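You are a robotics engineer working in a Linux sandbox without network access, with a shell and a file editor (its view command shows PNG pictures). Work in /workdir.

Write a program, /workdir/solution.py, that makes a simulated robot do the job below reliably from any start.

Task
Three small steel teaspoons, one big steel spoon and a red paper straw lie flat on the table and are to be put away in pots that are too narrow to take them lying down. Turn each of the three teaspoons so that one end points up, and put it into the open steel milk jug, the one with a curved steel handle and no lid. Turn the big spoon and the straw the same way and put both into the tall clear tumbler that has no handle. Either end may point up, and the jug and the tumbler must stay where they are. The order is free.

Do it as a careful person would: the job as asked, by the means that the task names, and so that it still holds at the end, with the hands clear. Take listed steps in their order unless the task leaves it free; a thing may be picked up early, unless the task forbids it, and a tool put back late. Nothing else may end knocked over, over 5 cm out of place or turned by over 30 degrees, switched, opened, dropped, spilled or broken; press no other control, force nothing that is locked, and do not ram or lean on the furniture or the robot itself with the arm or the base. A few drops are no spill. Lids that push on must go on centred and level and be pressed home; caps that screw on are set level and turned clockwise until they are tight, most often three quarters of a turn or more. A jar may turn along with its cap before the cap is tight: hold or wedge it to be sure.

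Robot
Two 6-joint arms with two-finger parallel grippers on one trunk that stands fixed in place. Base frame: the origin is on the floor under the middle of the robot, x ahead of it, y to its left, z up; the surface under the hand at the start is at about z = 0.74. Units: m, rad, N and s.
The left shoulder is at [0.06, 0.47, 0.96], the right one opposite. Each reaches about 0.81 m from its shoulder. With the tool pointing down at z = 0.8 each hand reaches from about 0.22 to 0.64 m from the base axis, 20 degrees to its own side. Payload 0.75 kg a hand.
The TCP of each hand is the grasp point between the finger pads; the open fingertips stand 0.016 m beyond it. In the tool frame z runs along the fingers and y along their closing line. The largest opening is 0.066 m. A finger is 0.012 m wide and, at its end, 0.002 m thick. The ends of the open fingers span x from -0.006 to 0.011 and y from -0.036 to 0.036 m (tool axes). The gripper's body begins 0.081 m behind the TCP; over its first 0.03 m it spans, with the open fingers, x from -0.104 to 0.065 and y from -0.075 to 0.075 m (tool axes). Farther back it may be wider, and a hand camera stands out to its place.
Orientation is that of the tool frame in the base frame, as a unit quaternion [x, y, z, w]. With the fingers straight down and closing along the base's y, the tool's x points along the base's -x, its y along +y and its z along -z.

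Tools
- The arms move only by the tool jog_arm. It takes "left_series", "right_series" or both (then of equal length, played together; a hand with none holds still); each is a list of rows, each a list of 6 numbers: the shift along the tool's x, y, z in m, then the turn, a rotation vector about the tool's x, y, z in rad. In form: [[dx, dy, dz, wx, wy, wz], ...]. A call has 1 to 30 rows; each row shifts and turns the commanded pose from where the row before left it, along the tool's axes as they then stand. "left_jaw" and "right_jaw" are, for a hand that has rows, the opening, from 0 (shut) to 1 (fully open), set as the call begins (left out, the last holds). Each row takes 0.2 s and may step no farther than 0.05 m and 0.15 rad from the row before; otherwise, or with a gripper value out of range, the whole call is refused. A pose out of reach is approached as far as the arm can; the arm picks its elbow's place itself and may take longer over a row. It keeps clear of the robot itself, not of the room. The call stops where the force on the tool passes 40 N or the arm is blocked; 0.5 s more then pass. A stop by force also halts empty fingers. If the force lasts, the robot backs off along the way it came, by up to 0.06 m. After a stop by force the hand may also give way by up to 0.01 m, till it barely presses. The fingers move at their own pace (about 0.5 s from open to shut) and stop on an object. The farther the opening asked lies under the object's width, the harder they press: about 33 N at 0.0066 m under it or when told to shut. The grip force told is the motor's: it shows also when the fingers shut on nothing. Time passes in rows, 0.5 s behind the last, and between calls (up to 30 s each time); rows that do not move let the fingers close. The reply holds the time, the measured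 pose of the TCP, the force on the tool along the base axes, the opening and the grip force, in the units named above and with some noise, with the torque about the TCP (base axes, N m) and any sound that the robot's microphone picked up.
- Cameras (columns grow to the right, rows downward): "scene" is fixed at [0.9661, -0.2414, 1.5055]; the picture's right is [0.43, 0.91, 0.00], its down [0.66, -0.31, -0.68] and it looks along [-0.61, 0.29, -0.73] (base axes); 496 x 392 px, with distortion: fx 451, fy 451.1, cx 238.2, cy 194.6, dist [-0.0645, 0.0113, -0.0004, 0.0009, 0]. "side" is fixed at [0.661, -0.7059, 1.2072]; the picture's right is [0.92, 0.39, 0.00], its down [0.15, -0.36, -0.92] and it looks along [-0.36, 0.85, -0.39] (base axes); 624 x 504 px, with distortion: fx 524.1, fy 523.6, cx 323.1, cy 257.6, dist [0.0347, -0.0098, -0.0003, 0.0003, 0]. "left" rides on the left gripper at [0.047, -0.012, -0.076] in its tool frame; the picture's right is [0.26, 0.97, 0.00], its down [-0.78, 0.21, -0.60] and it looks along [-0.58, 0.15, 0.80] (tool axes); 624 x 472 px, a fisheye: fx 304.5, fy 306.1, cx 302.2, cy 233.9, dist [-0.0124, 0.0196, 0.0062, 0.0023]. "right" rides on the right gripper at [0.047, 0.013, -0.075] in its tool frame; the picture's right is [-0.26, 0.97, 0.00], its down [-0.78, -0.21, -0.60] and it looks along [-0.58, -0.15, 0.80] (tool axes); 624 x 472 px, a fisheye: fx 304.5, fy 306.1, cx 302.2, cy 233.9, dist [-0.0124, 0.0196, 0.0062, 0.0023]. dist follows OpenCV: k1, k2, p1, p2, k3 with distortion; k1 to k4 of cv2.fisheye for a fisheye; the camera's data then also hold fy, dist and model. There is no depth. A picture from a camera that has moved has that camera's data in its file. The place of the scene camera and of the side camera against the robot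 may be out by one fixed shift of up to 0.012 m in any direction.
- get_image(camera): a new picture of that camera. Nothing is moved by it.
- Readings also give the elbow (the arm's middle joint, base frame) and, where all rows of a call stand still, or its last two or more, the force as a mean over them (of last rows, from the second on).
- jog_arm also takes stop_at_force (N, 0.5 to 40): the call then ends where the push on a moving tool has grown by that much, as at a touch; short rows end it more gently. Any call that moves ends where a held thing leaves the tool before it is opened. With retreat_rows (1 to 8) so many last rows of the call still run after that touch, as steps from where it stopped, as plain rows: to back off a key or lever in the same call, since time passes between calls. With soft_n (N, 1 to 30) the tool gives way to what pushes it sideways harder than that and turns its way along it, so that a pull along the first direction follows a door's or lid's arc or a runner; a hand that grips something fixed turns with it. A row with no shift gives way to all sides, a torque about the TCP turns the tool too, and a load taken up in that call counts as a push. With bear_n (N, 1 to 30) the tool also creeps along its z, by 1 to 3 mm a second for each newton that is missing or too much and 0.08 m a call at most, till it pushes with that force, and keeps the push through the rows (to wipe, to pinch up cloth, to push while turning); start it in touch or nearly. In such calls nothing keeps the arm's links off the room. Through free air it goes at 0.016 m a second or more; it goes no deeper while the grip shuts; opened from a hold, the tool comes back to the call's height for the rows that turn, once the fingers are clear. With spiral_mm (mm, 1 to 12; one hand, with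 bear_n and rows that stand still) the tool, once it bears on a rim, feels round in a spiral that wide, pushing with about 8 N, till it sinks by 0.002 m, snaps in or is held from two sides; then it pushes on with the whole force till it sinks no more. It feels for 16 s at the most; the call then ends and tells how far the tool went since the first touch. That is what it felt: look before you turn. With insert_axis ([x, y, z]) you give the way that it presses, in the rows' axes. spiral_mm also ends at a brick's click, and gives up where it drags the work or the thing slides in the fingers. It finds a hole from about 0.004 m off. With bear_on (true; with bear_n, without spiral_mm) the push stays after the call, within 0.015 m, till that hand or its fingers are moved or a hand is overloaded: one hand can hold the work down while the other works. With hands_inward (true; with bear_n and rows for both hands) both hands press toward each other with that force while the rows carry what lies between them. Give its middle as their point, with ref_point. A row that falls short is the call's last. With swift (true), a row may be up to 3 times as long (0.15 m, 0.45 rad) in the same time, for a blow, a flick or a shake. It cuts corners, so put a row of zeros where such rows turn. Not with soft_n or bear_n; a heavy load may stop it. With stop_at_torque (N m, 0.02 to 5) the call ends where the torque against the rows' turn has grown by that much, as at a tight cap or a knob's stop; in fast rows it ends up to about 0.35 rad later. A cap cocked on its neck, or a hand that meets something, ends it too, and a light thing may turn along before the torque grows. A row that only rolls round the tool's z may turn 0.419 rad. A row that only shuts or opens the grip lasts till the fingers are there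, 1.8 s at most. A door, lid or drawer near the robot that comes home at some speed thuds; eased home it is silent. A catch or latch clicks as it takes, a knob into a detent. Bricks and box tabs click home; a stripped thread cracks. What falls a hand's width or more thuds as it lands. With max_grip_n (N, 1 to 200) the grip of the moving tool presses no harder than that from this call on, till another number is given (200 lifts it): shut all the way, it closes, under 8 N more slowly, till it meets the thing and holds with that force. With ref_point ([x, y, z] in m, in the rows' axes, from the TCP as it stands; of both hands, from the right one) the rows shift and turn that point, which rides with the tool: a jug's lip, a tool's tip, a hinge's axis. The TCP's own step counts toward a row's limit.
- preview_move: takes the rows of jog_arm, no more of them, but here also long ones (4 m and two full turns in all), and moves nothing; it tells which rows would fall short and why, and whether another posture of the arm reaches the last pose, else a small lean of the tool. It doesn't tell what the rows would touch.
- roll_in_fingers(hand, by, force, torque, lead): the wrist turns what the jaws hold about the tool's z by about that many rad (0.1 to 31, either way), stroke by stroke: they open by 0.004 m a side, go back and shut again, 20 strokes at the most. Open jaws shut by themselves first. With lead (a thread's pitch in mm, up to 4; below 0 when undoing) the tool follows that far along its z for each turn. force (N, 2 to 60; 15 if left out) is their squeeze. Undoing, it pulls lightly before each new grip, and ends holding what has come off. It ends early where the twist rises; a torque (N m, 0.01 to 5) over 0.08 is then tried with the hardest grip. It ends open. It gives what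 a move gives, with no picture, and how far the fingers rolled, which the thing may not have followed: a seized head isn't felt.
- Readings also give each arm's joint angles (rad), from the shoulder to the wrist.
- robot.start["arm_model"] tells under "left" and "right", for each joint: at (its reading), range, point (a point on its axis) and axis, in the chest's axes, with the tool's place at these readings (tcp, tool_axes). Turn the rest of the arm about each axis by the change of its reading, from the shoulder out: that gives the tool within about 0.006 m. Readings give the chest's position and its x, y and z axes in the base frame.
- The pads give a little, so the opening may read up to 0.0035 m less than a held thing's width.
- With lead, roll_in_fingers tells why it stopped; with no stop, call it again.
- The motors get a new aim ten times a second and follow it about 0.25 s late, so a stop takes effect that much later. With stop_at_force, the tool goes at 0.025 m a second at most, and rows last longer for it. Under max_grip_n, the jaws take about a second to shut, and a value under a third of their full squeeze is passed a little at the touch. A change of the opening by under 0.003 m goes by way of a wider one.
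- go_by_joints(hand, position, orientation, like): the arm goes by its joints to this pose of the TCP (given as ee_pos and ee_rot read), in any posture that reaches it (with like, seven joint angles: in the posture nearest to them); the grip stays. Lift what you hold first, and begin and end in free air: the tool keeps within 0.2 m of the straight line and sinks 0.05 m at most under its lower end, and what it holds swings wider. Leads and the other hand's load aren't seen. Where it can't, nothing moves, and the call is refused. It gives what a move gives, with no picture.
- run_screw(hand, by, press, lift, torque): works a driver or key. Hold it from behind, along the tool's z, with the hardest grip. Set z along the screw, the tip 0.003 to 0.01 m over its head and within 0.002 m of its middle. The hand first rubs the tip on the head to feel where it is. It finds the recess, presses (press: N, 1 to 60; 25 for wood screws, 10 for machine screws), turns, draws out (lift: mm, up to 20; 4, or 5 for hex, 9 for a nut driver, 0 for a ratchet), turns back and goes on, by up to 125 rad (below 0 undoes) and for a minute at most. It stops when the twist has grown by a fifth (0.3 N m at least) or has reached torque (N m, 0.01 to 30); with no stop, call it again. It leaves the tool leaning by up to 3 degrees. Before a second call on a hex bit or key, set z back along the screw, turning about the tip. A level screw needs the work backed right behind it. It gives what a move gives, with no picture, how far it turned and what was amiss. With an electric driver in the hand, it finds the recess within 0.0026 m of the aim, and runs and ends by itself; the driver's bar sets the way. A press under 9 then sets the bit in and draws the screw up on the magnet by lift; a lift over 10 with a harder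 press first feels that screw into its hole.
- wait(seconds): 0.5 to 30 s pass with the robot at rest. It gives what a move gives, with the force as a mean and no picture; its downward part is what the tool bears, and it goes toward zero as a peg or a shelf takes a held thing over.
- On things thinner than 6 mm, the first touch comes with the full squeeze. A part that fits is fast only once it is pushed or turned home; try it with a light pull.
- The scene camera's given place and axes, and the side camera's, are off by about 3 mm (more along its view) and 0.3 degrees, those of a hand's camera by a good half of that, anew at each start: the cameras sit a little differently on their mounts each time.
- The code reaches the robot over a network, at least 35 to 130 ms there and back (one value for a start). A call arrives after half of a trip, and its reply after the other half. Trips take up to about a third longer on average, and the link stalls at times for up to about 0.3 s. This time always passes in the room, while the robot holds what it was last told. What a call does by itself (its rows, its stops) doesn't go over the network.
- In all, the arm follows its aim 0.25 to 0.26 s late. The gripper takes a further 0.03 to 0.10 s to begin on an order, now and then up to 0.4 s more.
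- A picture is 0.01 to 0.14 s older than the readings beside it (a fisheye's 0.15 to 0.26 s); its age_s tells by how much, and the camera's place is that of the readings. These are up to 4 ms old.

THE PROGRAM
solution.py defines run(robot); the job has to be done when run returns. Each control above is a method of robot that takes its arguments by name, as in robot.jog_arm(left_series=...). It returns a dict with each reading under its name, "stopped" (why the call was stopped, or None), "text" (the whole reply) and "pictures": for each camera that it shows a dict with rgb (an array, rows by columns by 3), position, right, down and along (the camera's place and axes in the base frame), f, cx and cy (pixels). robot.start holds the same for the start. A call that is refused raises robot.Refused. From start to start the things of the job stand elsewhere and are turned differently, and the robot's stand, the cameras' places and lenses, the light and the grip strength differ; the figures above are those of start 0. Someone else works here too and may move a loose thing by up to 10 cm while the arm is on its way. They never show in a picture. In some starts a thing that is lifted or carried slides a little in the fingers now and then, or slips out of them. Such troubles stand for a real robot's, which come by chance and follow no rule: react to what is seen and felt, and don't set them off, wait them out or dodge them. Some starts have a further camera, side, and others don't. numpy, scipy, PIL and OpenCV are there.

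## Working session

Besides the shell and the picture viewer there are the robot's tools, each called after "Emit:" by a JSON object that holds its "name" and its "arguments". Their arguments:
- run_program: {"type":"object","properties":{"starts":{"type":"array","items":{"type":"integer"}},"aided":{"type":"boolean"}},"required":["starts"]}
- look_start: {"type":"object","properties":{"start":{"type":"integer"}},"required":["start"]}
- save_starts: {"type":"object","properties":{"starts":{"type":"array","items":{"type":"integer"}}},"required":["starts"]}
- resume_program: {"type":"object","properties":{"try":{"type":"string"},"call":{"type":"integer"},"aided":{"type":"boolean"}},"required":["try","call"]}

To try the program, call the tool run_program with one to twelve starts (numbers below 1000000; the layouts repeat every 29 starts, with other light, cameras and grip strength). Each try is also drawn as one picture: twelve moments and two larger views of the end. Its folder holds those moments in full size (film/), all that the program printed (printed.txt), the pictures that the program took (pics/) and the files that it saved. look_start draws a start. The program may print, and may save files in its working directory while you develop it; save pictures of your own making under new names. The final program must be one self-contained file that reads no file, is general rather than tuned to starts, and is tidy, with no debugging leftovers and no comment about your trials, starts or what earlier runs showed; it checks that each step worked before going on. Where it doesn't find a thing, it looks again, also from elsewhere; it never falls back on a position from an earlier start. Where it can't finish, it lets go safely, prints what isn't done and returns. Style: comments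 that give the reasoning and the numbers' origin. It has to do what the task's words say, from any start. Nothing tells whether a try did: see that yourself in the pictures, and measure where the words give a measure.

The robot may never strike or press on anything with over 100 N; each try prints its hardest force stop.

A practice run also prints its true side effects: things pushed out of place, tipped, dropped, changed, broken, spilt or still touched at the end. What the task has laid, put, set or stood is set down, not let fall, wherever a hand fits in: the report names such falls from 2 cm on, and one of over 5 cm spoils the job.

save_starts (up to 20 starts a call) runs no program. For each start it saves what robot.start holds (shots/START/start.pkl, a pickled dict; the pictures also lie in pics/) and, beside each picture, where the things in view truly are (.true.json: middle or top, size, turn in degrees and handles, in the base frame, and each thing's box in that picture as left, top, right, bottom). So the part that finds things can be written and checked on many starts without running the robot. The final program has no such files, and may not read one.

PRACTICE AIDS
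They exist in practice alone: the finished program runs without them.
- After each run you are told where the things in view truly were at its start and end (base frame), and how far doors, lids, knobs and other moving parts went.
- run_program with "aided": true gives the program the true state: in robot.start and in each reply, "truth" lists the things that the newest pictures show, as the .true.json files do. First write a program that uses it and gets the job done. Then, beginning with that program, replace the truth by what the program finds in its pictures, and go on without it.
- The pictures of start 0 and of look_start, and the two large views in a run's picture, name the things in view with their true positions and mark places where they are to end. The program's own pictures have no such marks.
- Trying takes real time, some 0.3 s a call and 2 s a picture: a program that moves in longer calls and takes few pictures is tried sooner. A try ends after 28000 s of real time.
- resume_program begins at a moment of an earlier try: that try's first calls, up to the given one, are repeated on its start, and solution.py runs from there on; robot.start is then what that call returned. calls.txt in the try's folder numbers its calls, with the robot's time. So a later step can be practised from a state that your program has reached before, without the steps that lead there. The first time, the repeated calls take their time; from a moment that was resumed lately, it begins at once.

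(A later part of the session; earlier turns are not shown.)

View /workdir/runs/008_start6/film.png

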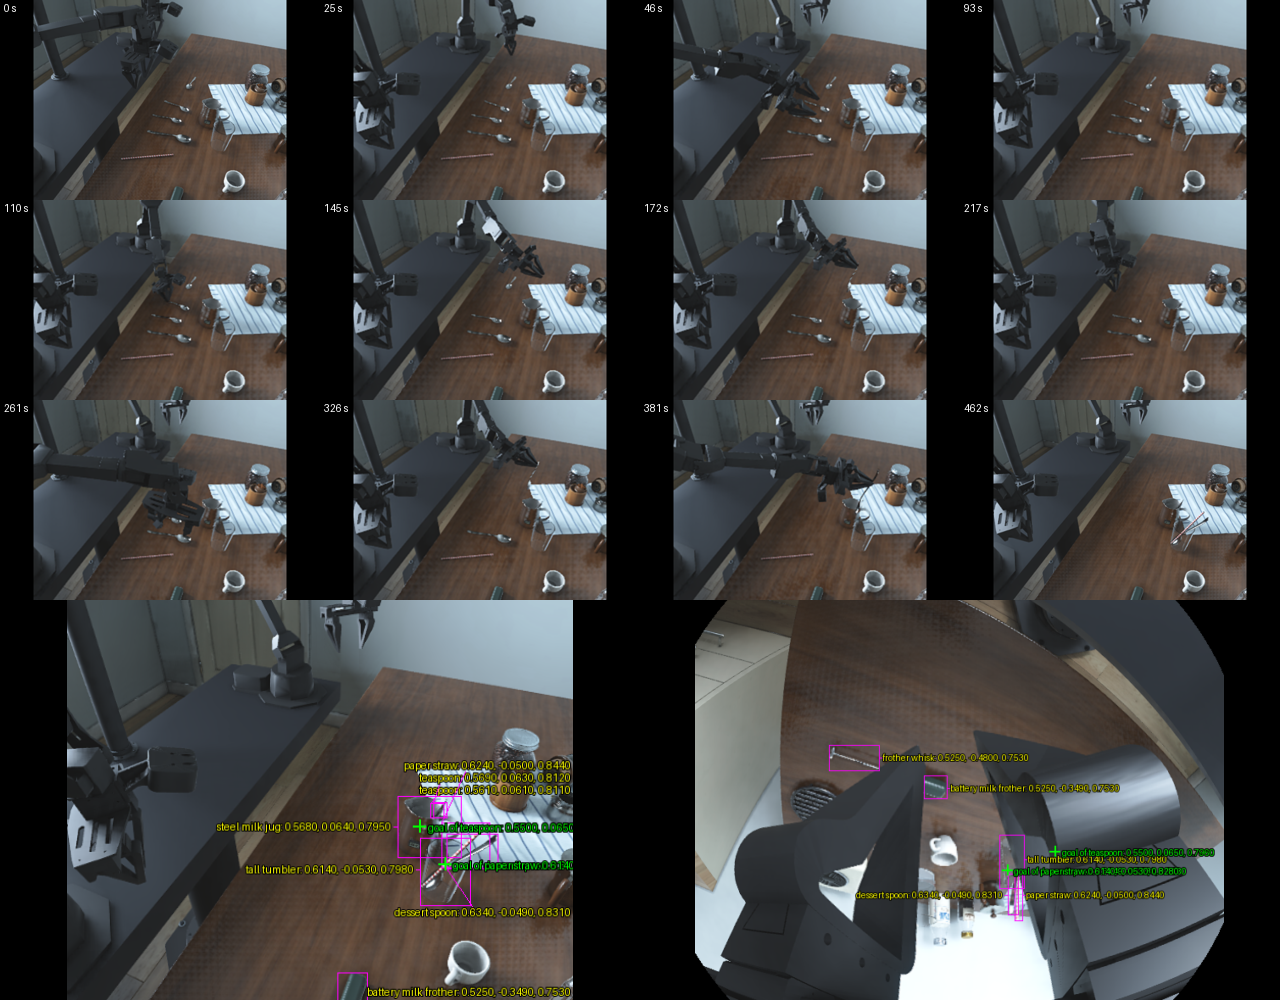

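```bash
cd /workdir; wc -l src/*.py dev/*.py; cat dev/build.sh; cat src/10_base.py src/20_arm.py
```

```text
   132 src/10_base.py
   128 src/20_arm.py
   148 src/30_view.py
   125 src/40_calibrate.py
   285 src/50_find.py
   273 src/60_plan.py
   247 src/70_job.py
    41 dev/arm0.py
    47 dev/arm1.py
    83 dev/ba.py
    10 dev/calls.py
    28 dev/common.py
    29 dev/e1.py
    36 dev/e2.py
    19 dev/e3.py
    24 dev/e4.py
    24 dev/fit.py
    10 dev/kin.py
     7 dev/mk_cache.py
    13 dev/mont.py
    35 dev/off.py
    63 dev/rec.py
    11 dev/summ.py
    11 dev/t_cal.py
    23 dev/t_find.py
    14 dev/t_find2.py
    10 dev/t_kin.py
    10 dev/t_lag.py
     6 dev/t_lag2.py
    24 dev/t_plan.py
    14 dev/t_res.py
    22 dev/t_ring.py
    16 dev/v1.py
    12 dev/v2.py
     9 dev/vp.py
  1989 total
#!/bin/bash
cd /workdir
if [ "$1" = final ]; then cat src/*.py > solution.py; else cat src/*.py dev/rec.py > solution.py; fi
python3 -c "import ast;ast.parse(open('solution.py').read())"; wc -l solution.py
from dataclasses import dataclass, field, replace
from itertools import combinations, product

import cv2
import numpy as np
from scipy.spatial.transform import Rotation

UP = np.array([0.0, 0.0, 1.0])
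TABLE = 0.74                  # height of the table top, from the robot's description
FULL_GAP = 0.066              # largest opening of the fingers
FINGERTIP = 0.016             # the fingertips stand this far beyond the TCP
JOINTS = [0, 1, 3, 4, 5, 6]   # of the seven readings, the third is a dummy


class Setback(Exception):
    """A step didn't work out; the caller makes the hands safe and looks again."""


# ---------------------------------------------------------------- geometry

def rot(vector):
    return Rotation.from_rotvec(vector).as_matrix()


def rotvec(matrix):
    return Rotation.from_matrix(matrix).as_rotvec()


def norm(v):
    return np.linalg.norm(v, axis=-1)


def unit(v):
    v = np.asarray(v, float)
    return v / norm(v)[..., None]


def level(heading):
    """The level unit vector(s) of that heading."""
    heading = np.asarray(heading, float)
    return np.stack([np.cos(heading), np.sin(heading), 0 * heading], -1)


def heading_of(v):
    return np.arctan2(v[..., 1], v[..., 0])


def at_height(xy, z):
    xy = np.asarray(xy, float)[..., :2]
    return np.concatenate([xy, np.zeros_like(xy[..., :1]) + z], -1)


def tool_frame(heading, pitch, roll=0.0):
    """The tool's axes with its -x side toward `heading`, and its fingers swung by `pitch`
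    from straight down toward that side; `roll` then leans it about the heading."""
    heading, pitch, roll = np.broadcast_arrays(heading, pitch, roll)
    ahead = level(heading)
    up = np.cos(roll)[..., None] * UP + np.sin(roll)[..., None] * np.cross(ahead, UP)
    cos, sin = np.cos(pitch)[..., None], np.sin(pitch)[..., None]
    x, z = -cos * ahead - sin * up, sin * ahead - cos * up
    return np.stack([x, np.cross(z, x), z], -1)


def hanging_frame(heading, dip):
    """The tool's axes with its -x side down and its fingers pointing toward `heading`,
    `dip` below the level. A thing that sticks out on the -x side then hangs down."""
    return tool_frame(np.asarray(heading) + np.pi, np.asarray(dip) - np.pi / 2)


# ---------------------------------------------------------------- the arms

class Kinematics:
    """Forward and inverse kinematics of one arm, for arrays of postures or poses."""

    def __init__(self, model, chest):
        self.at = np.array(model["at"])[JOINTS]
        self.limits = np.array(model["range"])[JOINTS]
        self.axes = unit(np.array(model["axis"])[JOINTS])
        self.points = np.array(model["point"])[JOINTS] + chest
        self.tcp = np.array(model["tcp"]) + chest
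        self.tool = Rotation.from_matrix(np.array(model["tool_axes"]).T).as_matrix()
        self.shoulder, elbow, wrist = self.points[[1, 2, 4]]
        self.lengths = norm(elbow - self.shoulder), norm(wrist - elbow)
        self.wrist_in_tool = self.tool.T @ (wrist - self.tcp)
        self.azimuth = heading_of(wrist - self.shoulder)
        out = level(self.azimuth)
        self.slopes = [np.arctan2(v[2], v @ out) for v in (elbow - self.shoulder, wrist - elbow)]
        forearm = self.forearm_axes(self.azimuth, self.slopes[1])
        self.signs = np.sign([self.axes[0, 2], self.axes[3] @ forearm[0],
                              self.axes[5] @ self.tool[:, 2]])
        self.straight = forearm @ self.forward(np.r_[self.at[:3], 0, 0, 0])[1]

    @staticmethod
    def forearm_axes(azimuth, slope):
        along = level(azimuth) * np.cos(slope)[..., None] + UP * np.sin(slope)[..., None]
        across = level(azimuth + np.pi / 2)
        return np.stack([along, across, np.cross(along, across)], -2)

    def forward(self, q):
        """The TCP, the tool's axes, and a point and the direction of each joint's axis."""
        turn, shift, points, axes = np.eye(3), np.zeros(q.shape[:-1] + (3,)), [], []
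        for k, (axis, point) in enumerate(zip(self.axes, self.points)):
            points.append(turn @ point + shift)
            angle = (q[..., k] - self.at[k])[..., None, None]
            cross = np.cross(np.eye(3), axis)
            turn = turn @ (np.eye(3) + np.sin(angle) * cross + (1 - np.cos(angle)) * cross @ cross)
            shift = points[-1] - turn @ point
            axes.append(turn @ axis)
        return turn @ self.tcp + shift, turn @ self.tool, np.stack(points, -2), np.stack(axes, -2)

    def inverse(self, tcp, tool):
        """The elbow-up posture with a positive wrist bend, or NaN where there is none.

        Keeping to one branch, 12 degrees clear of the straight wrist, means that no path between
        two postures crosses the singularity, where the arm would pick its own way. The last
        12 mm of reach and 6 degrees of each range are left for corrections."""
        upper, lower = self.lengths
        reach = tcp + tool @ self.wrist_in_tool - self.shoulder
        span = np.clip(norm(reach), 0.05, upper + lower - 1e-6)
        azimuth, rise = heading_of(reach), np.arcsin(reach[..., 2] / norm(reach))
        first = rise + np.arccos((upper ** 2 + span ** 2 - lower ** 2) / (2 * upper * span))
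        second = rise - np.arccos((lower ** 2 + span ** 2 - upper ** 2) / (2 * lower * span))
        m = self.forearm_axes(azimuth, second) @ tool @ self.straight.T
        q = np.stack([self.at[0] + self.signs[0] * (azimuth - self.azimuth),
                      self.at[1] + self.slopes[0] - first,
                      self.at[2] + self.slopes[1] - self.slopes[0] - second + first,
                      self.signs[1] * np.arctan2(m[..., 1, 0], -m[..., 2, 0]),
                      np.arccos(np.clip(m[..., 0, 0], -1, 1)),
                      self.signs[2] * np.arctan2(m[..., 0, 1], m[..., 0, 2])], -1)
        spare = np.minimum(q - self.limits[:, 0], self.limits[:, 1] - q).min(-1)
        good = (span < upper + lower - 0.012) & (spare > np.radians(6)) & (q[..., 4] > np.radians(12))
        return np.where(good[..., None], q, np.nan)

SAG = np.radians([[-0.85, 4.9], [0.0, 0.6]])


class Arm:
    """One arm, commanded in true joint angles: the readings plus calibrated offsets."""

    # Friction holds a soft joint this far short of its command, whichever way it last turned.
    FRICTION = np.radians([0.2, 0.85, 0.55, 0.3, 0.3, 0.35])

    def __init__(self, robot, name):
        self.robot, self.name = robot, name
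        self.side = 1 if name == "left" else -1
        self.kin = Kinematics(robot.start["arm_model"][name], np.array(robot.start["chest position"]))
        # Calibration: joint offsets, a shift of the whole arm, and the camera's turn and shift
        # on its mount.
        self.errors = np.zeros(15)
        self.held = None
        self.note(robot.start)
        self.rebase()

    def note(self, reply):
        self.reply = reply
        self.reading = np.array(reply[self.name + "_joint angles"])[JOINTS]
        self.gap = reply[self.name + "_finger_gap"]

    def rebase(self):
        """Take the measured pose for the commanded one, as the robot does after a stop."""
        self.aim, self.drag, self.trim = self.reading.copy(), np.zeros(6), np.zeros(6)
        self.command = self.kin.forward(self.reading)[:2]

    def take_over(self):
        """Rows add to the commanded pose, which isn't told at the start; so command a known one."""
        self.command = tcp, tool = self.command_for(self.aim)
        self.note(self.robot.go_by_joints(hand=self.name, position=tcp.tolist(),
                                          orientation=Rotation.from_matrix(tool).as_quat().tolist(),
                                          like=list(self.reply[self.name + "_joint angles"])))

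    @property
    def q(self):
        return self.reading + self.errors[:6]

    @property
    def goal(self):
        return self.aim + self.errors[:6]

    def pose(self, q=None):
        tcp, tool = self.kin.forward(self.q if q is None else q)[:2]
        return tcp + self.errors[6:9], tool

    def balls(self):
        """Balls, in tool axes, that cover the hand and what it holds."""
        return np.vstack([hand_balls(self.gap)] + ([self.held.balls()] if self.held else []))

    def posture(self, tcp, tool):
        return self.kin.inverse(tcp - self.errors[6:9], tool)

    def line(self, start, tcp, tool=None, step=0.015):
        """Postures along the straight way from the posture `start` to a pose."""
        tcp0, tool0 = self.pose(start)
        turn = np.zeros(3) if tool is None else rotvec(tool @ tool0.T)
        count = int(max(norm(tcp - tcp0) / step, norm(turn) / 0.08)) + 1
        share = np.arange(1, count + 1)[:, None] / count
        return self.posture(tcp0 + share * (tcp - tcp0), rot(share * turn) @ tool0)

    def sweep(self, start, end):
        """Postures from one to another with all joints in step, one row's worth apart."""
        fine = start + np.linspace(0, 1, 21)[:, None] * (end - start)
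        tcp, tool = self.pose(fine)
        turns = norm(rotvec(tool[1:] @ tool[:-1].transpose(0, 2, 1)))
        count = int(20 * max(norm(np.diff(tcp, axis=0)).max() / 0.035, turns.max() / 0.13,
                             np.abs(end - start).max() / 20 / 0.15)) + 1
        return start + np.arange(1, count + 1)[:, None] / count * (end - start)

    def rows_to(self, command):
        """Rows that take the commanded pose to `command`, within the limits of a row."""
        (tcp0, tool0), (tcp, tool) = self.command, command
        turn = rotvec(tool0.T @ tool)
        count = int(max(norm(tcp - tcp0) / 0.048, norm(turn) / 0.145)) + 1
        self.command = command
        return [[*((tool0 @ rot(turn * k / count)).T @ (tcp - tcp0) / count), *(turn / count)]
                for k in range(count)]

    def send(self, rows, gap=None):
        for first in range(0, len(rows), 30):
            order = {self.name + "_series": [[float(v) for v in row] for row in rows[first:first + 30]]}
            if gap is not None:
                order[self.name + "_jaw"] = min(1.0, gap / FULL_GAP)
            self.note(self.robot.jog_arm(**order))
            if self.reply["stopped"] or "as far as the arm can" in self.reply["text"]:
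                self.rebase()
                raise Setback(f"the {self.name} arm stopped: {self.reply['stopped'] or 'out of reach'}")

    def command_for(self, aim):
        """The pose to command for the joints to come to rest at the readings `aim`."""
        # Gravity bends shoulder and elbow by an angle that grows with the lever of what they bear.
        tcp, _, points, _ = self.kin.forward(aim)
        levers = (tcp + points[4]) / 2 - points[1:3]
        sag = np.r_[0, SAG[:, 0] + SAG[:, 1] * norm(levers[:, :2]), 0, 0, 0]
        return self.kin.forward(aim - sag + self.drag + self.trim)[:2]

    def follow(self, postures, gap=None):
        """Go through the postures, commanding each joint ahead by its sag and friction."""
        if np.isnan(postures).any():
            raise Setback(f"the {self.name} arm can't reach that far")
        rows = []
        for aim in postures - self.errors[:6]:
            # Friction swings over to its other side within the first half degree of a reversal.
            self.drag = np.clip(self.drag + 4 * (aim - self.aim), -self.FRICTION, self.FRICTION)
            self.aim = aim
            rows += self.rows_to(self.command_for(aim))
        self.send(rows, gap)

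    def move(self, tcp, tool=None, step=0.015, gap=None):
        self.follow(self.line(self.goal, tcp, tool, step), gap)

    def settle(self, tolerance=0.002):
        """In free air, work off what the joints are still short of their aim."""
        for _ in range(2):
            if norm(self.pose()[0] - self.pose(self.goal)[0]) < tolerance:
                break
            short = self.aim - self.reading
            self.trim = np.clip(self.trim + 0.8 * short, -0.025, 0.025)
            self.drag = np.clip(self.drag + 2 * short, -self.FRICTION, self.FRICTION)
            self.send(self.rows_to(self.command_for(self.aim)) + [[0.0] * 6])

    def set_gap(self, gap):
        self.send([[0.0] * 6] * 2, gap)
```

```bash
cd /workdir; cat src/30_view.py src/40_calibrate.py
```

```text
# ---------------------------------------------------------------- the robot's shape

# The plate that the arms stand on, as the cameras show it: front, underside, top, half width.
PLATE_FRONT, PLATE_UNDER, PLATE_TOP, PLATE_HALF = 0.174, 0.771, 0.834, 0.58
CAMERA_IN_TOOL = np.array([0.047, 0.0, -0.076])
# Balls (x, y, z, radius; tool axes) that cover the gripper's body: the large housing on its -x
# side, the rail, the motor and wrist, and the small camera on the +x side.
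HOUSING_BALLS = np.array([(-0.093, -0.008, -0.114, 0.025), (-0.093, 0.008, -0.114, 0.025), (-0.06, 0.0, -0.122, 0.02)])
BODY_BALLS = np.array(
    [(x, y, -0.092, 0.017) for x in (-0.02, 0.02) for y in (-0.06, -0.03, 0.0, 0.03, 0.06)]
    + [(0.0, y, -0.072, 0.012) for y in (-0.066, 0.066)]
    + [(-0.005, 0.0, z, 0.04) for z in (-0.125, -0.16, -0.2)]
    + [(0.054, y, -0.084, 0.013) for y in (-0.01, 0.01)])
# Cross-sections of a finger from its tip back: z, least and greatest x, thickness.
FINGER_SECTIONS = np.array([(0.016, -0.005, 0.008, 0.002), (-0.012, -0.017, 0.019, 0.014),
                            (-0.044, -0.03, 0.031, 0.024), (-0.07, -0.022, 0.022, 0.027)])


def finger_balls(gap):
    """Balls along both edges of both fingers, at this opening."""
    z = np.array([0.013, 0.004, -0.008, -0.024, -0.044, -0.062])
    low, high, thick = (np.interp(-z, -FINGER_SECTIONS[:, 0], FINGER_SECTIONS[:, k]) for k in (1, 2, 3))
    radius = np.maximum(thick / 2, 0.003)
    return np.concatenate([np.column_stack([x, side * (gap + thick) / 2, z, radius])
                           for side in (1, -1) for x in (low + radius, high - radius)])


def arm_balls(arm, q, in_tool):
    """Centres and radii of the balls `in_tool`, and of the forearm and upper arm, at postures q."""
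    tcp, tool, points, _ = arm.kin.forward(q)
    shoulder, elbow, wrist = (points[..., k:k + 1, :] for k in (1, 2, 4))
    share = np.linspace(0.15, 1, 6)[:, None]
    centres = np.concatenate([tcp[..., None, :] + in_tool[:, :3] @ np.swapaxes(tool, -1, -2),
                              wrist + share * (elbow - wrist), elbow + share * (shoulder - elbow)], -2)
    return centres + arm.errors[6:9], np.r_[in_tool[:, 3], [0.04] * 12]


def hand_balls(gap):
    return np.vstack([finger_balls(gap), BODY_BALLS, HOUSING_BALLS])


# ---------------------------------------------------------------- pictures

class View:
    """A picture, its lens, and the best known pose of its camera."""

    def __init__(self, picture, arms, carrier, error):
        self.rgb = np.asarray(picture["rgb"], np.float32)
        self.focal = np.array([picture["f"], picture.get("fy", picture["f"])])
        self.centre = np.array([picture["cx"], picture["cy"]])
        self.dist = np.array(picture.get("dist", np.zeros(5)), float)
        self.fisheye = picture.get("model") == "fisheye"
        axes = np.column_stack([picture["right"], picture["down"], picture["along"]])
        self.told = np.array(picture["position"], float), Rotation.from_matrix(axes).as_matrix()
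        self.carrier, self.error = carrier, error
        self.states = [(arm, arm.reading.copy(), arm.gap) for arm in arms]
        if carrier:
            self.reading, self.gap = carrier.reading.copy(), carrier.gap
            tcp, tool = carrier.kin.forward(self.reading)[:2]
            self.mount = tool.T @ (self.told[0] - tcp), tool.T @ self.told[1]
        self.correct()

    def correct(self):
        """Set the pose from the arm's calibration and the view's own error (a turn and a shift)."""
        place, axes = self.told
        if self.carrier:
            errors = self.carrier.errors
            tcp, tool = self.carrier.pose(self.reading + errors[:6])
            place, axes = tcp + tool @ (self.mount[0] + errors[12:]), tool @ rot(errors[9:12]) @ self.mount[1]
        self.place, self.axes = place + self.error[3:], rot(self.error[:3]) @ axes
        self.clear = None

    def lens(self, ray):
        """Pixels of directions given in the camera's axes; far outside for those out of view."""
        d = self.dist
        off_axis = np.hypot(ray[..., 0], ray[..., 1]) + 1e-12
        angle = np.arctan2(off_axis, ray[..., 2])
        if self.fisheye:
            a = np.minimum(angle, 1.6)
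            bent = a * (1 + a ** 2 * (d[0] + a ** 2 * (d[1] + a ** 2 * (d[2] + a ** 2 * d[3]))))
            flat = ray[..., :2] * (bent / off_axis)[..., None]
        else:
            # Beyond 1 rad, far outside the picture, the distortion polynomial would fold back.
            r = np.tan(np.minimum(angle, 1.0))
            x, y = ray[..., 0] * r / off_axis, ray[..., 1] * r / off_axis
            gain = 1 + r ** 2 * (d[0] + r ** 2 * (d[1] + r ** 2 * d[4]))
            flat = np.stack([x * gain + 2 * d[2] * x * y + d[3] * (r ** 2 + 2 * x * x),
                             y * gain + 2 * d[3] * x * y + d[2] * (r ** 2 + 2 * y * y)], -1)
        return flat * self.focal + self.centre

    def project(self, points):
        return self.lens((points - self.place) @ self.axes)

    def sample(self, image, points):
        """The values of an image of this view at 3D points (an array of rows of points)."""
        pixels = self.project(points).astype(np.float32)
        return cv2.remap(image, pixels[..., 0], pixels[..., 1], cv2.INTER_LINEAR)

    def unhidden(self):
        """1 where the picture shows the room, 0 where it shows the robot or the lens's dark rim."""
        if self.clear is not None:
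            return self.clear
        mask = np.ones(self.rgb.shape[:2], np.uint8)
        if self.fisheye:
            rows, columns = np.indices(mask.shape)
            mask[np.hypot(columns - self.centre[0], rows - self.centre[1]) > 1.1 * self.focal[0]] = 0
        for arm, reading, gap in self.states:
            if arm is self.carrier:
                continue
            centres, radii = arm_balls(arm, reading + arm.errors[:6], hand_balls(gap))
            sizes = 1.1 * self.focal[0] * (radii + 0.004) / norm(centres - self.place)
            for pixel, size in zip(self.project(centres), sizes):
                cv2.circle(mask, (int(pixel[0]), int(pixel[1])), int(size) + 1, 0, -1)
        if self.carrier:
            self.hide_own_fingers(mask)
        mask[:2] = mask[-2:] = mask[:, :2] = mask[:, -2:] = 0
        self.clear = mask.astype(np.float32)
        return self.clear

    def hide_own_fingers(self, mask):
        """Blank the fingers slice by slice (the fisheye bends their edges), and the rail."""
        def blank(points):
            pixels = self.lens((points - self.mount[0]) @ self.mount[1])
            cv2.fillConvexPoly(mask, cv2.convexHull(pixels.reshape(-1, 2).astype(np.int32)), 0)

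        z = np.linspace(FINGERTIP, -0.07, 16)
        low, high, thick = (np.interp(-z, -FINGER_SECTIONS[:, 0], FINGER_SECTIONS[:, k]) for k in (1, 2, 3))
        for side in (1, -1):
            corners = np.stack([np.column_stack([x, side * (self.gap / 2 + y), z])
                                for x in (low, high) for y in (0 * thick, thick)], 1)
            for k in range(len(z) - 1):
                blank(corners[k:k + 2])
        for y in np.arange(-0.08, 0.08, 0.01):
            blank(np.array([(0.012, y + dy, z) for dy in (0, 0.01) for z in (-0.065, -0.09)]))
        # The camera sits up to 2 mm off its told place, which is 6 pixels at the fingertips.
        mask[:] = cv2.erode(mask, np.ones((11, 11), np.uint8))

    def sees(self, points):
        """Whether the robot leaves the view of these points (an array of rows of points) free."""
        free = self.sample(self.unhidden(), points) > 0.99
        # Where the sight line is level with the plate, it must be in front of it or beside it.
        for height in (PLATE_UNDER, PLATE_TOP):
            share = (height - points[..., 2]) / np.maximum(self.place[2] - points[..., 2], 1e-3)
            x, y = (points[..., k] + share * (self.place[k] - points[..., k]) for k in (0, 1))
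            free &= (share < 0) | (x > PLATE_FRONT + 0.004) | (np.abs(y) > PLATE_HALF)
        return free


# ---------------------------------------------------------------- calibration

CELL = 0.002   # of the maps of the table; about one pixel of the fixed cameras
GRID = np.stack(np.meshgrid(np.arange(0.12, 0.82, CELL), np.arange(-0.56, 0.56, CELL), indexing="ij"), -1)


def blur(image, sigma, weight=None):
    if weight is None:
        return cv2.GaussianBlur(image, (0, 0), sigma)
    weight = weight.astype(np.float32)
    return blur(image * weight, sigma) / (blur(weight, sigma) + 1e-4)


def steepness(view, points):
    """The sine of the angle at which the view looks down on the points."""
    return (view.place[2] - points[..., 2]) / norm(points - view.place)


def grain_map(view):
    """The fine pattern of the table as seen from above, and where the view shows it."""
    points = at_height(GRID, TABLE)
    seen = view.sees(points) & (steepness(view, points) > 0.35)
    light = view.sample(np.log(blur(view.rgb[..., 0] + view.rgb[..., 1], 0.7) + 10), points)
    # Wood grain has a contrast of about 4 %; stronger edges are cut down to count no more.
    return np.tanh((blur(light, 0.7, seen) - blur(light, 4, seen)) / 0.04) * seen, seen


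def match_patches(first, second, search):
    """For patches of one grain map: their place, their place in another, and a weight matrix.

    The weight follows the shape of the correlation peak, as grain fixes only the way across it."""
    half, stride = 20, 32
    shared = cv2.blur((first[1] & second[1]).astype(np.float32), (2 * half + 1,) * 2)
    padded = np.pad(second[0], search)
    for i, j in np.argwhere(shared[half:-half:stride, half:-half:stride] > 0.75) * stride:
        score = cv2.matchTemplate(padded[i:i + 2 * (half + search) + 1, j:j + 2 * (half + search) + 1],
                                  first[0][i:i + 2 * half + 1, j:j + 2 * half + 1], cv2.TM_CCOEFF_NORMED)
        a, b = np.unravel_index(score.argmax(), score.shape)
        if score[a, b] < 0.45 or min(a, b) == 0 or max(a, b) == 2 * search:
            continue
        peak = score[a - 1:a + 2, b - 1:b + 2].astype(float)
        slope = np.array([peak[2, 1] - peak[0, 1], peak[1, 2] - peak[1, 0]]) / 2
        twist = (peak[0, 2] + peak[2, 0] - peak[0, 0] - peak[2, 2]) / 4
        bend = np.array([[2 * peak[1, 1] - peak[0, 1] - peak[2, 1], twist],
                         [twist, 2 * peak[1, 1] - peak[1, 0] - peak[1, 2]]])
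        sharpness, ways = np.linalg.eigh(bend)
        if sharpness[0] > 1e-4:
            shift = np.clip(np.linalg.solve(bend, slope), -1, 1) + [a - search, b - search]
            place = GRID[i + half, j + half]
            yield place, place + CELL * shift, (ways * np.sqrt(sharpness / (1.05 - peak[1, 1]))).T * 3 / CELL


def table_hits(view, rays):
    """Where rays (camera's axes) meet the table, and how that moves with the view's error."""
    rays = rays @ view.axes.T
    rays = rays * ((TABLE - view.place[2]) / rays[:, 2:])
    by_shift = np.zeros((len(rays), 2, 3))
    by_shift[:, 0, 0] = by_shift[:, 1, 1] = 1
    by_shift[:, :, 2] = -rays[:, :2] / rays[:, 2:]
    by_turn = np.cross(rays[:, None], by_shift)
    return (view.place + rays)[:, :2], np.concatenate([by_turn, by_shift], -1)


def pose_by_arm_errors(view):
    """How a hand camera's turn and place change with each of its arm's errors."""
    place, axes, columns = view.place, view.axes, []
    for k in range(len(view.carrier.errors)):
        view.carrier.errors[k] += 1e-4
        view.correct()
        columns.append(np.r_[rotvec(view.axes @ axes.T), view.place - place] / 1e-4)
        view.carrier.errors[k] -= 1e-4
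    view.correct()
    return np.column_stack(columns)


def calibrate(views, arms):
    """Find the errors of arms and cameras that make all views agree on the table's pattern.

    This is a bundle adjustment on a plane. It returns the share of matches that agree."""
    # Expected sizes, from the robot's description: tools 2 to 6 degrees and some millimetres
    # off, hand cameras 0.2 degrees and 2 mm on their mounts, fixed ones 0.3 degrees and 12 mm.
    # What is left for the single picture of a hand is sag and play.
    unknowns = {id(arm.errors): (arm.errors, [0.025] * 6 + [0.004] * 3 + [0.003] * 3 + [0.0017] * 3)
                for arm in arms}
    for view in views:
        unknowns[id(view.error)] = view.error, [0.005] * 3 + [0.002 if view.carrier else 0.007] * 3
    ends = np.cumsum([len(values) for values, _ in unknowns.values()])
    slots = {key: slice(end - len(unknowns[key][0]), end) for key, end in zip(unknowns, ends)}
    stiffness = np.concatenate([sizes for _, sizes in unknowns.values()]) ** -2.0
    agreeing = 0.0
    for search, leniency in ((22, 20), (10, 5), (4, 2)):
        maps, pairs = [grain_map(view) for view in views], []
        for i, j in combinations(range(len(views)), 2):
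            found = [np.array(column) for column in zip(*match_patches(maps[i], maps[j], search))]
            if found:
                rays = [(at_height(xy, TABLE) - views[k].place) @ views[k].axes for k, xy in zip((i, j), found)]
                pairs.append((i, j, rays, found[2]))
        chains = np.zeros((len(views), 6, ends[-1]))
        for view, chain in zip(views, chains):
            chain[:, slots[id(view.error)]] = np.eye(6)
            if view.carrier:
                chain[:, slots[id(view.carrier.errors)]] = pose_by_arm_errors(view)
        for turn in range(14):
            normal = np.diag(stiffness)
            pull = stiffness * np.concatenate([values for values, _ in unknowns.values()])
            trusts = [np.zeros(1)]
            for i, j, rays, weights in pairs:
                (a, by_a), (b, by_b) = table_hits(views[i], rays[0]), table_hits(views[j], rays[1])
                misses = (weights @ (a - b)[..., None])[..., 0]
                # Tall things and reflections give false matches: trust shrinks with the miss,
                # ever more strictly. Patches overlap and pairs share views, so each counts a third.
                trusts.append(1 / (1 + (norm(misses) / max(1, leniency * 0.7 ** turn)) ** 2))
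                rows = (weights @ np.concatenate([by_a, -by_b], -1)).reshape(-1, 12)
                weighted, chain = rows.T * np.repeat(trusts[-1], 2) / 3, np.vstack(chains[[i, j]])
                normal += chain.T @ (weighted @ rows) @ chain
                pull += chain.T @ (weighted @ misses.ravel())
            step = np.linalg.solve(normal, pull)
            for key, (values, _) in unknowns.items():
                values -= step[slots[key]]
            for view in views:
                view.correct()
            agreeing = np.mean(np.concatenate(trusts) > 0.3)
    return agreeing
```

```bash
cd /workdir; cat src/50_find.py
```

```text
# ---------------------------------------------------------------- the things and how to find them

@dataclass(frozen=True)
class Kind:
    """Something to be put away. Sizes here and below are as the cameras measure them."""
    name: str
    length: float
    pot: str
    count: int

    @property
    def is_spoon(self):
        return "spoon" in self.name

    def half_width(self, share):
        """At shares of the length, from -0.5 (the handle's end) to 0.5 (the bowl's tip)."""
        if not self.is_spoon:
            return 0.003 + 0 * share
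        bowl = 0.103 * np.sqrt(np.maximum(1 - ((share - 0.34) / 0.16) ** 2, 0))
        return self.length * np.maximum(bowl, 0.022 - 0.026 * share)


KINDS = [Kind("teaspoon", 0.14, "jug", 3), Kind("big spoon", 0.189, "tumbler", 1),
         Kind("straw", 0.197, "tumbler", 1)]


@dataclass(eq=False)
class Thing:
    """A thing that lies on the table: its middle, and the heading of the end that is to go down."""
    kind: Kind
    place: np.ndarray
    heading: float
    score: float = 0.0

    def points(self, along, across=0.0):
        along, across = np.broadcast_arrays(along, across)
        return self.place[..., None, :] + turned(np.stack([along, across], -1), self.heading)

    def distance(self, places):
        """From the thing's middle line."""
        along, across = np.moveaxis(turned(places - self.place, -self.heading), -1, 0)
        return np.hypot(np.maximum(np.abs(along) - self.kind.length / 2, 0), across)

    def covers(self, other):
        """Whether both are fits to the same thing: a good part of this one lies on the other."""
        return np.mean(other.distance(self.points(np.linspace(-0.5, 0.5, 30) * self.kind.length)) < 0.008) > 0.3


@dataclass(eq=False)
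class Pot:
    """The jug or the tumbler: its axis, and the heading of the jug's spout."""
    name: str
    rim: float
    radius: float
    spout: float
    place: np.ndarray = None
    heading: float = 0.0
    contents: list = field(default_factory=list)

    def outline(self):
        """Points of the rim, about the axis, with the spout toward x."""
        angles = np.linspace(-np.pi, np.pi, 40, endpoint=False)
        radii = self.radius + self.spout * np.maximum(1 - np.abs(angles), 0) ** 2
        return radii[:, None] * level(angles)[:, :2]


def empty_pots():
    return {"jug": Pot("jug", 0.849, 0.035, 0.012), "tumbler": Pot("tumbler", 0.853, 0.0375, 0.0)}


def turned(points, heading):
    return points @ rot(heading * UP)[:2, :2].T


def read_map(image, points):
    """A map's values at places given as an array of rows of points."""
    cells = ((points[..., :2] - GRID[0, 0]) / CELL).astype(np.float32)
    return cv2.remap(image, cells[..., 1], cells[..., 0], cv2.INTER_LINEAR, borderMode=cv2.BORDER_REPLICATE)


def best_fits(score, places, headings, count):
    """Up to `count` separate peaks of score(places, heading), each as (value, place, heading)."""
    places = places[::len(places) // 30000 + 1]
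    coarse = np.array([score(places, heading) for heading in headings])
    peaks, fits = coarse.max(0, initial=-np.inf), []
    while len(fits) < count and np.isfinite(peaks).any():
        place, heading = places[peaks.argmax()], headings[coarse[:, peaks.argmax()].argmax()]
        peaks[norm(places - place) < 0.025] = -np.inf
        turn = np.ptp(headings) / len(headings)
        for step in (0.002, 0.001, 0.0005):
            turn /= 2
            near = place + step * np.array(list(product(range(-3, 4), repeat=2)))
            fine = np.array([score(near, heading + k * turn) for k in range(-2, 3)])
            k, n = np.unravel_index(fine.argmax(), fine.shape)
            place, heading = near[n], heading + (k - 2) * turn
        fits.append((float(fine.max()), place, heading))
    return fits


def rim_edges(views, height):
    """The edges that the views agree on at this height, as doubled-angle vectors.

    Doubling the angle makes both flanks of a thin bright line count alike. Edges at other
    heights fall on different places in each view and average out."""
    points = at_height(GRID, height)
    total, count = 0, 0.3
    for view in views:
        seen = view.sees(points) & (steepness(view, points) > 0.3)
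        down, across = np.gradient(view.sample(np.log(view.rgb.sum(-1) + 30), points))
        doubled = np.dstack([down ** 2 - across ** 2, 2 * down * across])
        total = total + doubled * (seen / (down ** 2 + across ** 2 + 0.04 ** 2))[..., None]
        count = count + seen
    return blur((total / count[..., None]).astype(np.float32), 0.6)


def fit_rim(pot, edges, places):
    """The best fit of the pot's rim among these places."""
    outline = pot.outline()
    normals = heading_of(np.roll(outline, 1, 0) - np.roll(outline, -1, 0)) + np.pi / 2

    def score(places, heading):
        def at(offset):
            points = places[:, None] + turned(outline + offset * level(normals)[:, :2], heading)
            return (read_map(edges, points) * level(2 * (normals + heading))[:, :2]).sum(-1)

        # A rim is a thin line, and it shows all round, not on a part of the outline only.
        sectors = (at(0.0) - (at(0.006) + at(-0.006)) / 2).reshape(len(places), 10, -1).mean(-1)
        return sectors.mean(1) - 0.5 * sectors.std(1)

    return best_fits(score, places, np.arange(0, 2 * np.pi, 0.4) if pot.spout else np.zeros(1), 1)[0]


def colour_channels(rgb):
    """Log brightness and warmth (red over blue), in units of what tells steel from wood."""
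    total = rgb.sum(-1) + 30
    return np.dstack([np.log(total) / 0.4, (rgb[..., 0] - rgb[..., 2]) / total / 0.08])


def behind_pots(view, points, pots):
    """Whether the sight lines to the points pass through an opaque pot or its handle."""
    hidden = np.zeros(points.shape[:-1], bool)
    for pot in pots:
        for height in np.linspace(TABLE + 0.01, pot.rim, 5):
            share = (height - points[..., 2:]) / (view.place[2] - points[..., 2:])
            hidden |= norm((points + share * (view.place - points))[..., :2] - pot.place) < pot.radius + 0.01
    return hidden


def local_median(channels, seen, width):
    """The median of each colour channel in a window this wide: the colour of what things lie on."""
    medians = []
    for channel in channels.transpose(2, 0, 1):
        filled = np.where(seen, channel, blur(channel, 8, seen))
        levels = np.clip((filled + 2) * 12, 0, 255).astype(np.uint8)
        medians.append((cv2.medianBlur(levels, int(width / CELL) | 1) + 0.5) / 12 - 2)
    return np.dstack(medians)


def top_views(views, pots):
    """Each view's colours as seen from above, and its weight: resolution and steepness, 0 if hidden."""
    points = at_height(GRID, TABLE + 0.006)
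    for view in views:
        slope = steepness(view, points)
        seen = view.sees(points) & (slope > 0.3) & ~behind_pots(view, points, pots)
        yield view.sample(view.rgb, points), seen * slope ** 2 * view.focal[0] / norm(points - view.place) / 1000


def weighted_mean(pairs, otherwise):
    total, weights = 0.02 * otherwise, 0.02
    for image, weight in pairs:
        total, weights = total + (image.T * weight.T).T, weights + weight
    return (total.T / weights.T).T.astype(np.float32)


def table_maps(views, pots):
    """How much each place differs from the table round it (0 to 1; 0.5 if hidden), how red it is
    (about 0.09 on the straw's stripes taken together, 0 on steel), and whether it is hidden."""
    def oddness(rgb, weight):
        # 70 mm is near twice the width of the big spoon's bowl, so the median passes over it.
        channels = colour_channels(rgb)
        gap = norm(channels - local_median(channels, weight > 0, 0.07)) ** 3
        return gap / (1 + gap), weight

    tops = list(top_views(views, pots))
    colour = weighted_mean(tops, 100.0)
    return (weighted_mean((oddness(*top) for top in tops), 0.5),
            (colour @ np.float32([1, -2, 1])) / (colour.sum(-1) + 30),
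            (sum(weight for _, weight in tops) == 0).astype(np.float32))


def clutter_heights(views, pots):
    """How high whatever stands on each place reaches: up to where the views see the table past it."""
    tops = list(top_views(views, pots))
    # Only the table and the towel are wide enough to set the median of a 140 mm window.
    ground = local_median(colour_channels(weighted_mean(tops, 100.0)), sum(top[1] for top in tops) > 0, 0.14)
    votes = []
    for rgb, weight in tops:
        gaps = colour_channels(cv2.medianBlur(rgb, 5)) - ground
        # Each camera has its own gain and cast.
        gaps -= np.median(gaps[weight > 0], 0) if weight.any() else 0
        votes.append(np.dstack([(norm(gaps) < 1) & (weight > 0), weight > 0]).astype(np.float32))
    heights, standing = np.zeros(GRID.shape[:2]), True
    for height in np.arange(0.01, 0.15, 0.01):
        clear, seen = sum(read_map(vote, view.place[:2] + (GRID - view.place[:2]) * (view.place[2] - TABLE)
                                   / (view.place[2] - TABLE - height))
                          for view, vote in zip(views, votes)).transpose(2, 0, 1)
        standing &= clear < 0.25 * seen
        heights[standing] = height + 0.005
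    # Along the plate too few views tell a thing from glare or from the floor past the table's edge.
    return heights * (GRID[..., 0] > PLATE_FRONT + 0.1)


def fit_things(kind, maps, places):
    """The best fits of the kind's outline among these places."""
    (odd, redness, hidden), length = maps, kind.length
    shaft = np.linspace(-0.46, 0.12 if kind.is_spoon else 0.46, 10)
    beside = kind.half_width(shaft) + 0.005
    circle = level(np.radians(np.linspace(-145, 145, 10)))

    def score(places, heading):
        def at(along, across=0.0, image=odd):
            return read_map(image, Thing(kind, places, heading).points(along, across))

        def end(sign):
            inside = at(sign * (length / 2 - np.array([0.003, 0.007, 0.011]))).mean(1)
            beyond = at(sign * (length / 2 + np.array([0.004, 0.012, 0.022])))
            # An end that is out of sight counts neither for the fit nor against it.
            unseen = at(sign * (length / 2 - np.array([0.003])), image=hidden)[:, 0]
            return inside - (beyond[:, 0] + 2 * beyond.min(1)) / 3 + 0.3 * unseen

        def round_bowl(margin):
            return at(0.34 * length + (0.16 * length + margin) * circle[:, 0], (0.103 * length + margin) * circle[:, 1])

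        along = shaft * length
        sides = (at(along, 0.001) + at(along, -0.001)) / 2 - np.maximum(at(along, beside), at(along, -beside))
        bowl = round_bowl(-0.004) - round_bowl(0.005)
        parts = np.array([sides.mean(1) - 0.5 * sides.std(1), end(-1),
                          bowl.mean(1) - 0.5 * bowl.std(1) if kind.is_spoon else end(1)])
        red = at(np.linspace(0.24 if kind.is_spoon else -0.45, 0.45, 10) * length, image=redness).mean(1)
        tint = np.clip(1.4 - np.abs(red) / 0.06 if kind.is_spoon else red / 0.06, 0.4, 1)
        # Each part has to be there: a bright line or a blob alone makes no spoon.
        return (parts.mean(0) + parts.min(0)) / 2 * tint

    fits = best_fits(score, places, np.arange(0, 2 * np.pi, np.radians(5)), 12)
    return [Thing(kind, place, heading, value) for value, place, heading in fits]


def find_things(views, pots, area=True, least=0.28):
    """What lies on the table, the surest first. A clear fit scores 0.4 to 0.8, chance about 0.2."""
    maps = odd, _, _ = table_maps(views, pots)
    # A thing's middle lies on the thing, so only odd places are worth trying.
    places = GRID[(odd > 0.25) & (odd > blur(odd, 3) + 0.08) & area]
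    if not len(places):
        return []
    found = []
    for thing in sorted((thing for kind in KINDS for thing in fit_things(kind, maps, places)),
                        key=lambda thing: -thing.score):
        if thing.score > least and not any(thing.covers(other) for other in found):
            found.append(thing)
    return found


def sight_hold(hold, shots):
    """How the thing really lies in the hand, from two pictures between which only that hand moved.

    `shots` holds (view, tcp, tool) for each. The fingers let the thing slide and swing only in
    their middle plane, so it is looked for there, as a line of change that starts at the pads."""
    first, second = (colour_channels(blur(view.rgb, 0.8)) for view, _, _ in shots)
    change = norm(first - second - np.median(first - second, (0, 1))).astype(np.float32)
    change = change ** 2 / (change ** 2 + 0.3 ** 2)
    way = unit(hold.tip - hold.top)
    grip = hold.top + way * (-hold.top[0] / way[0])
    swings, reaches, asides = np.radians(np.arange(-60, 61)), np.arange(0.016, hold.kind.length + 0.02, 0.002), np.arange(-3, 4) * 0.002
    ways = rot(swings[:, None] * [0, 1, 0]) @ way
    plane = grip + reaches[:, None, None] * ways[:, None, None] + asides[:, None] * np.cross(ways, [0, 1, 0])[:, None, None]
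    plane = plane.reshape(len(swings), -1, 3)
    # It has to show in both of its places. A spoon is bent by up to 6 mm either way.
    shown = np.min([view.sample(change, tcp + plane @ tool.T) for view, tcp, tool in shots], 0)
    shown = shown.reshape(len(swings), len(reaches), -1)
    sums = np.cumsum(0.7 * shown.max(-1) + 0.3 * shown.mean(-1) - 0.35, 1)
    k, n = np.unravel_index(sums.argmax(), sums.shape)
    tip = grip + reaches[n] * ways[k]
    return replace(hold, tip=tip, top=tip - hold.kind.length * ways[k]), sums[k, n] / (n + 1)
```

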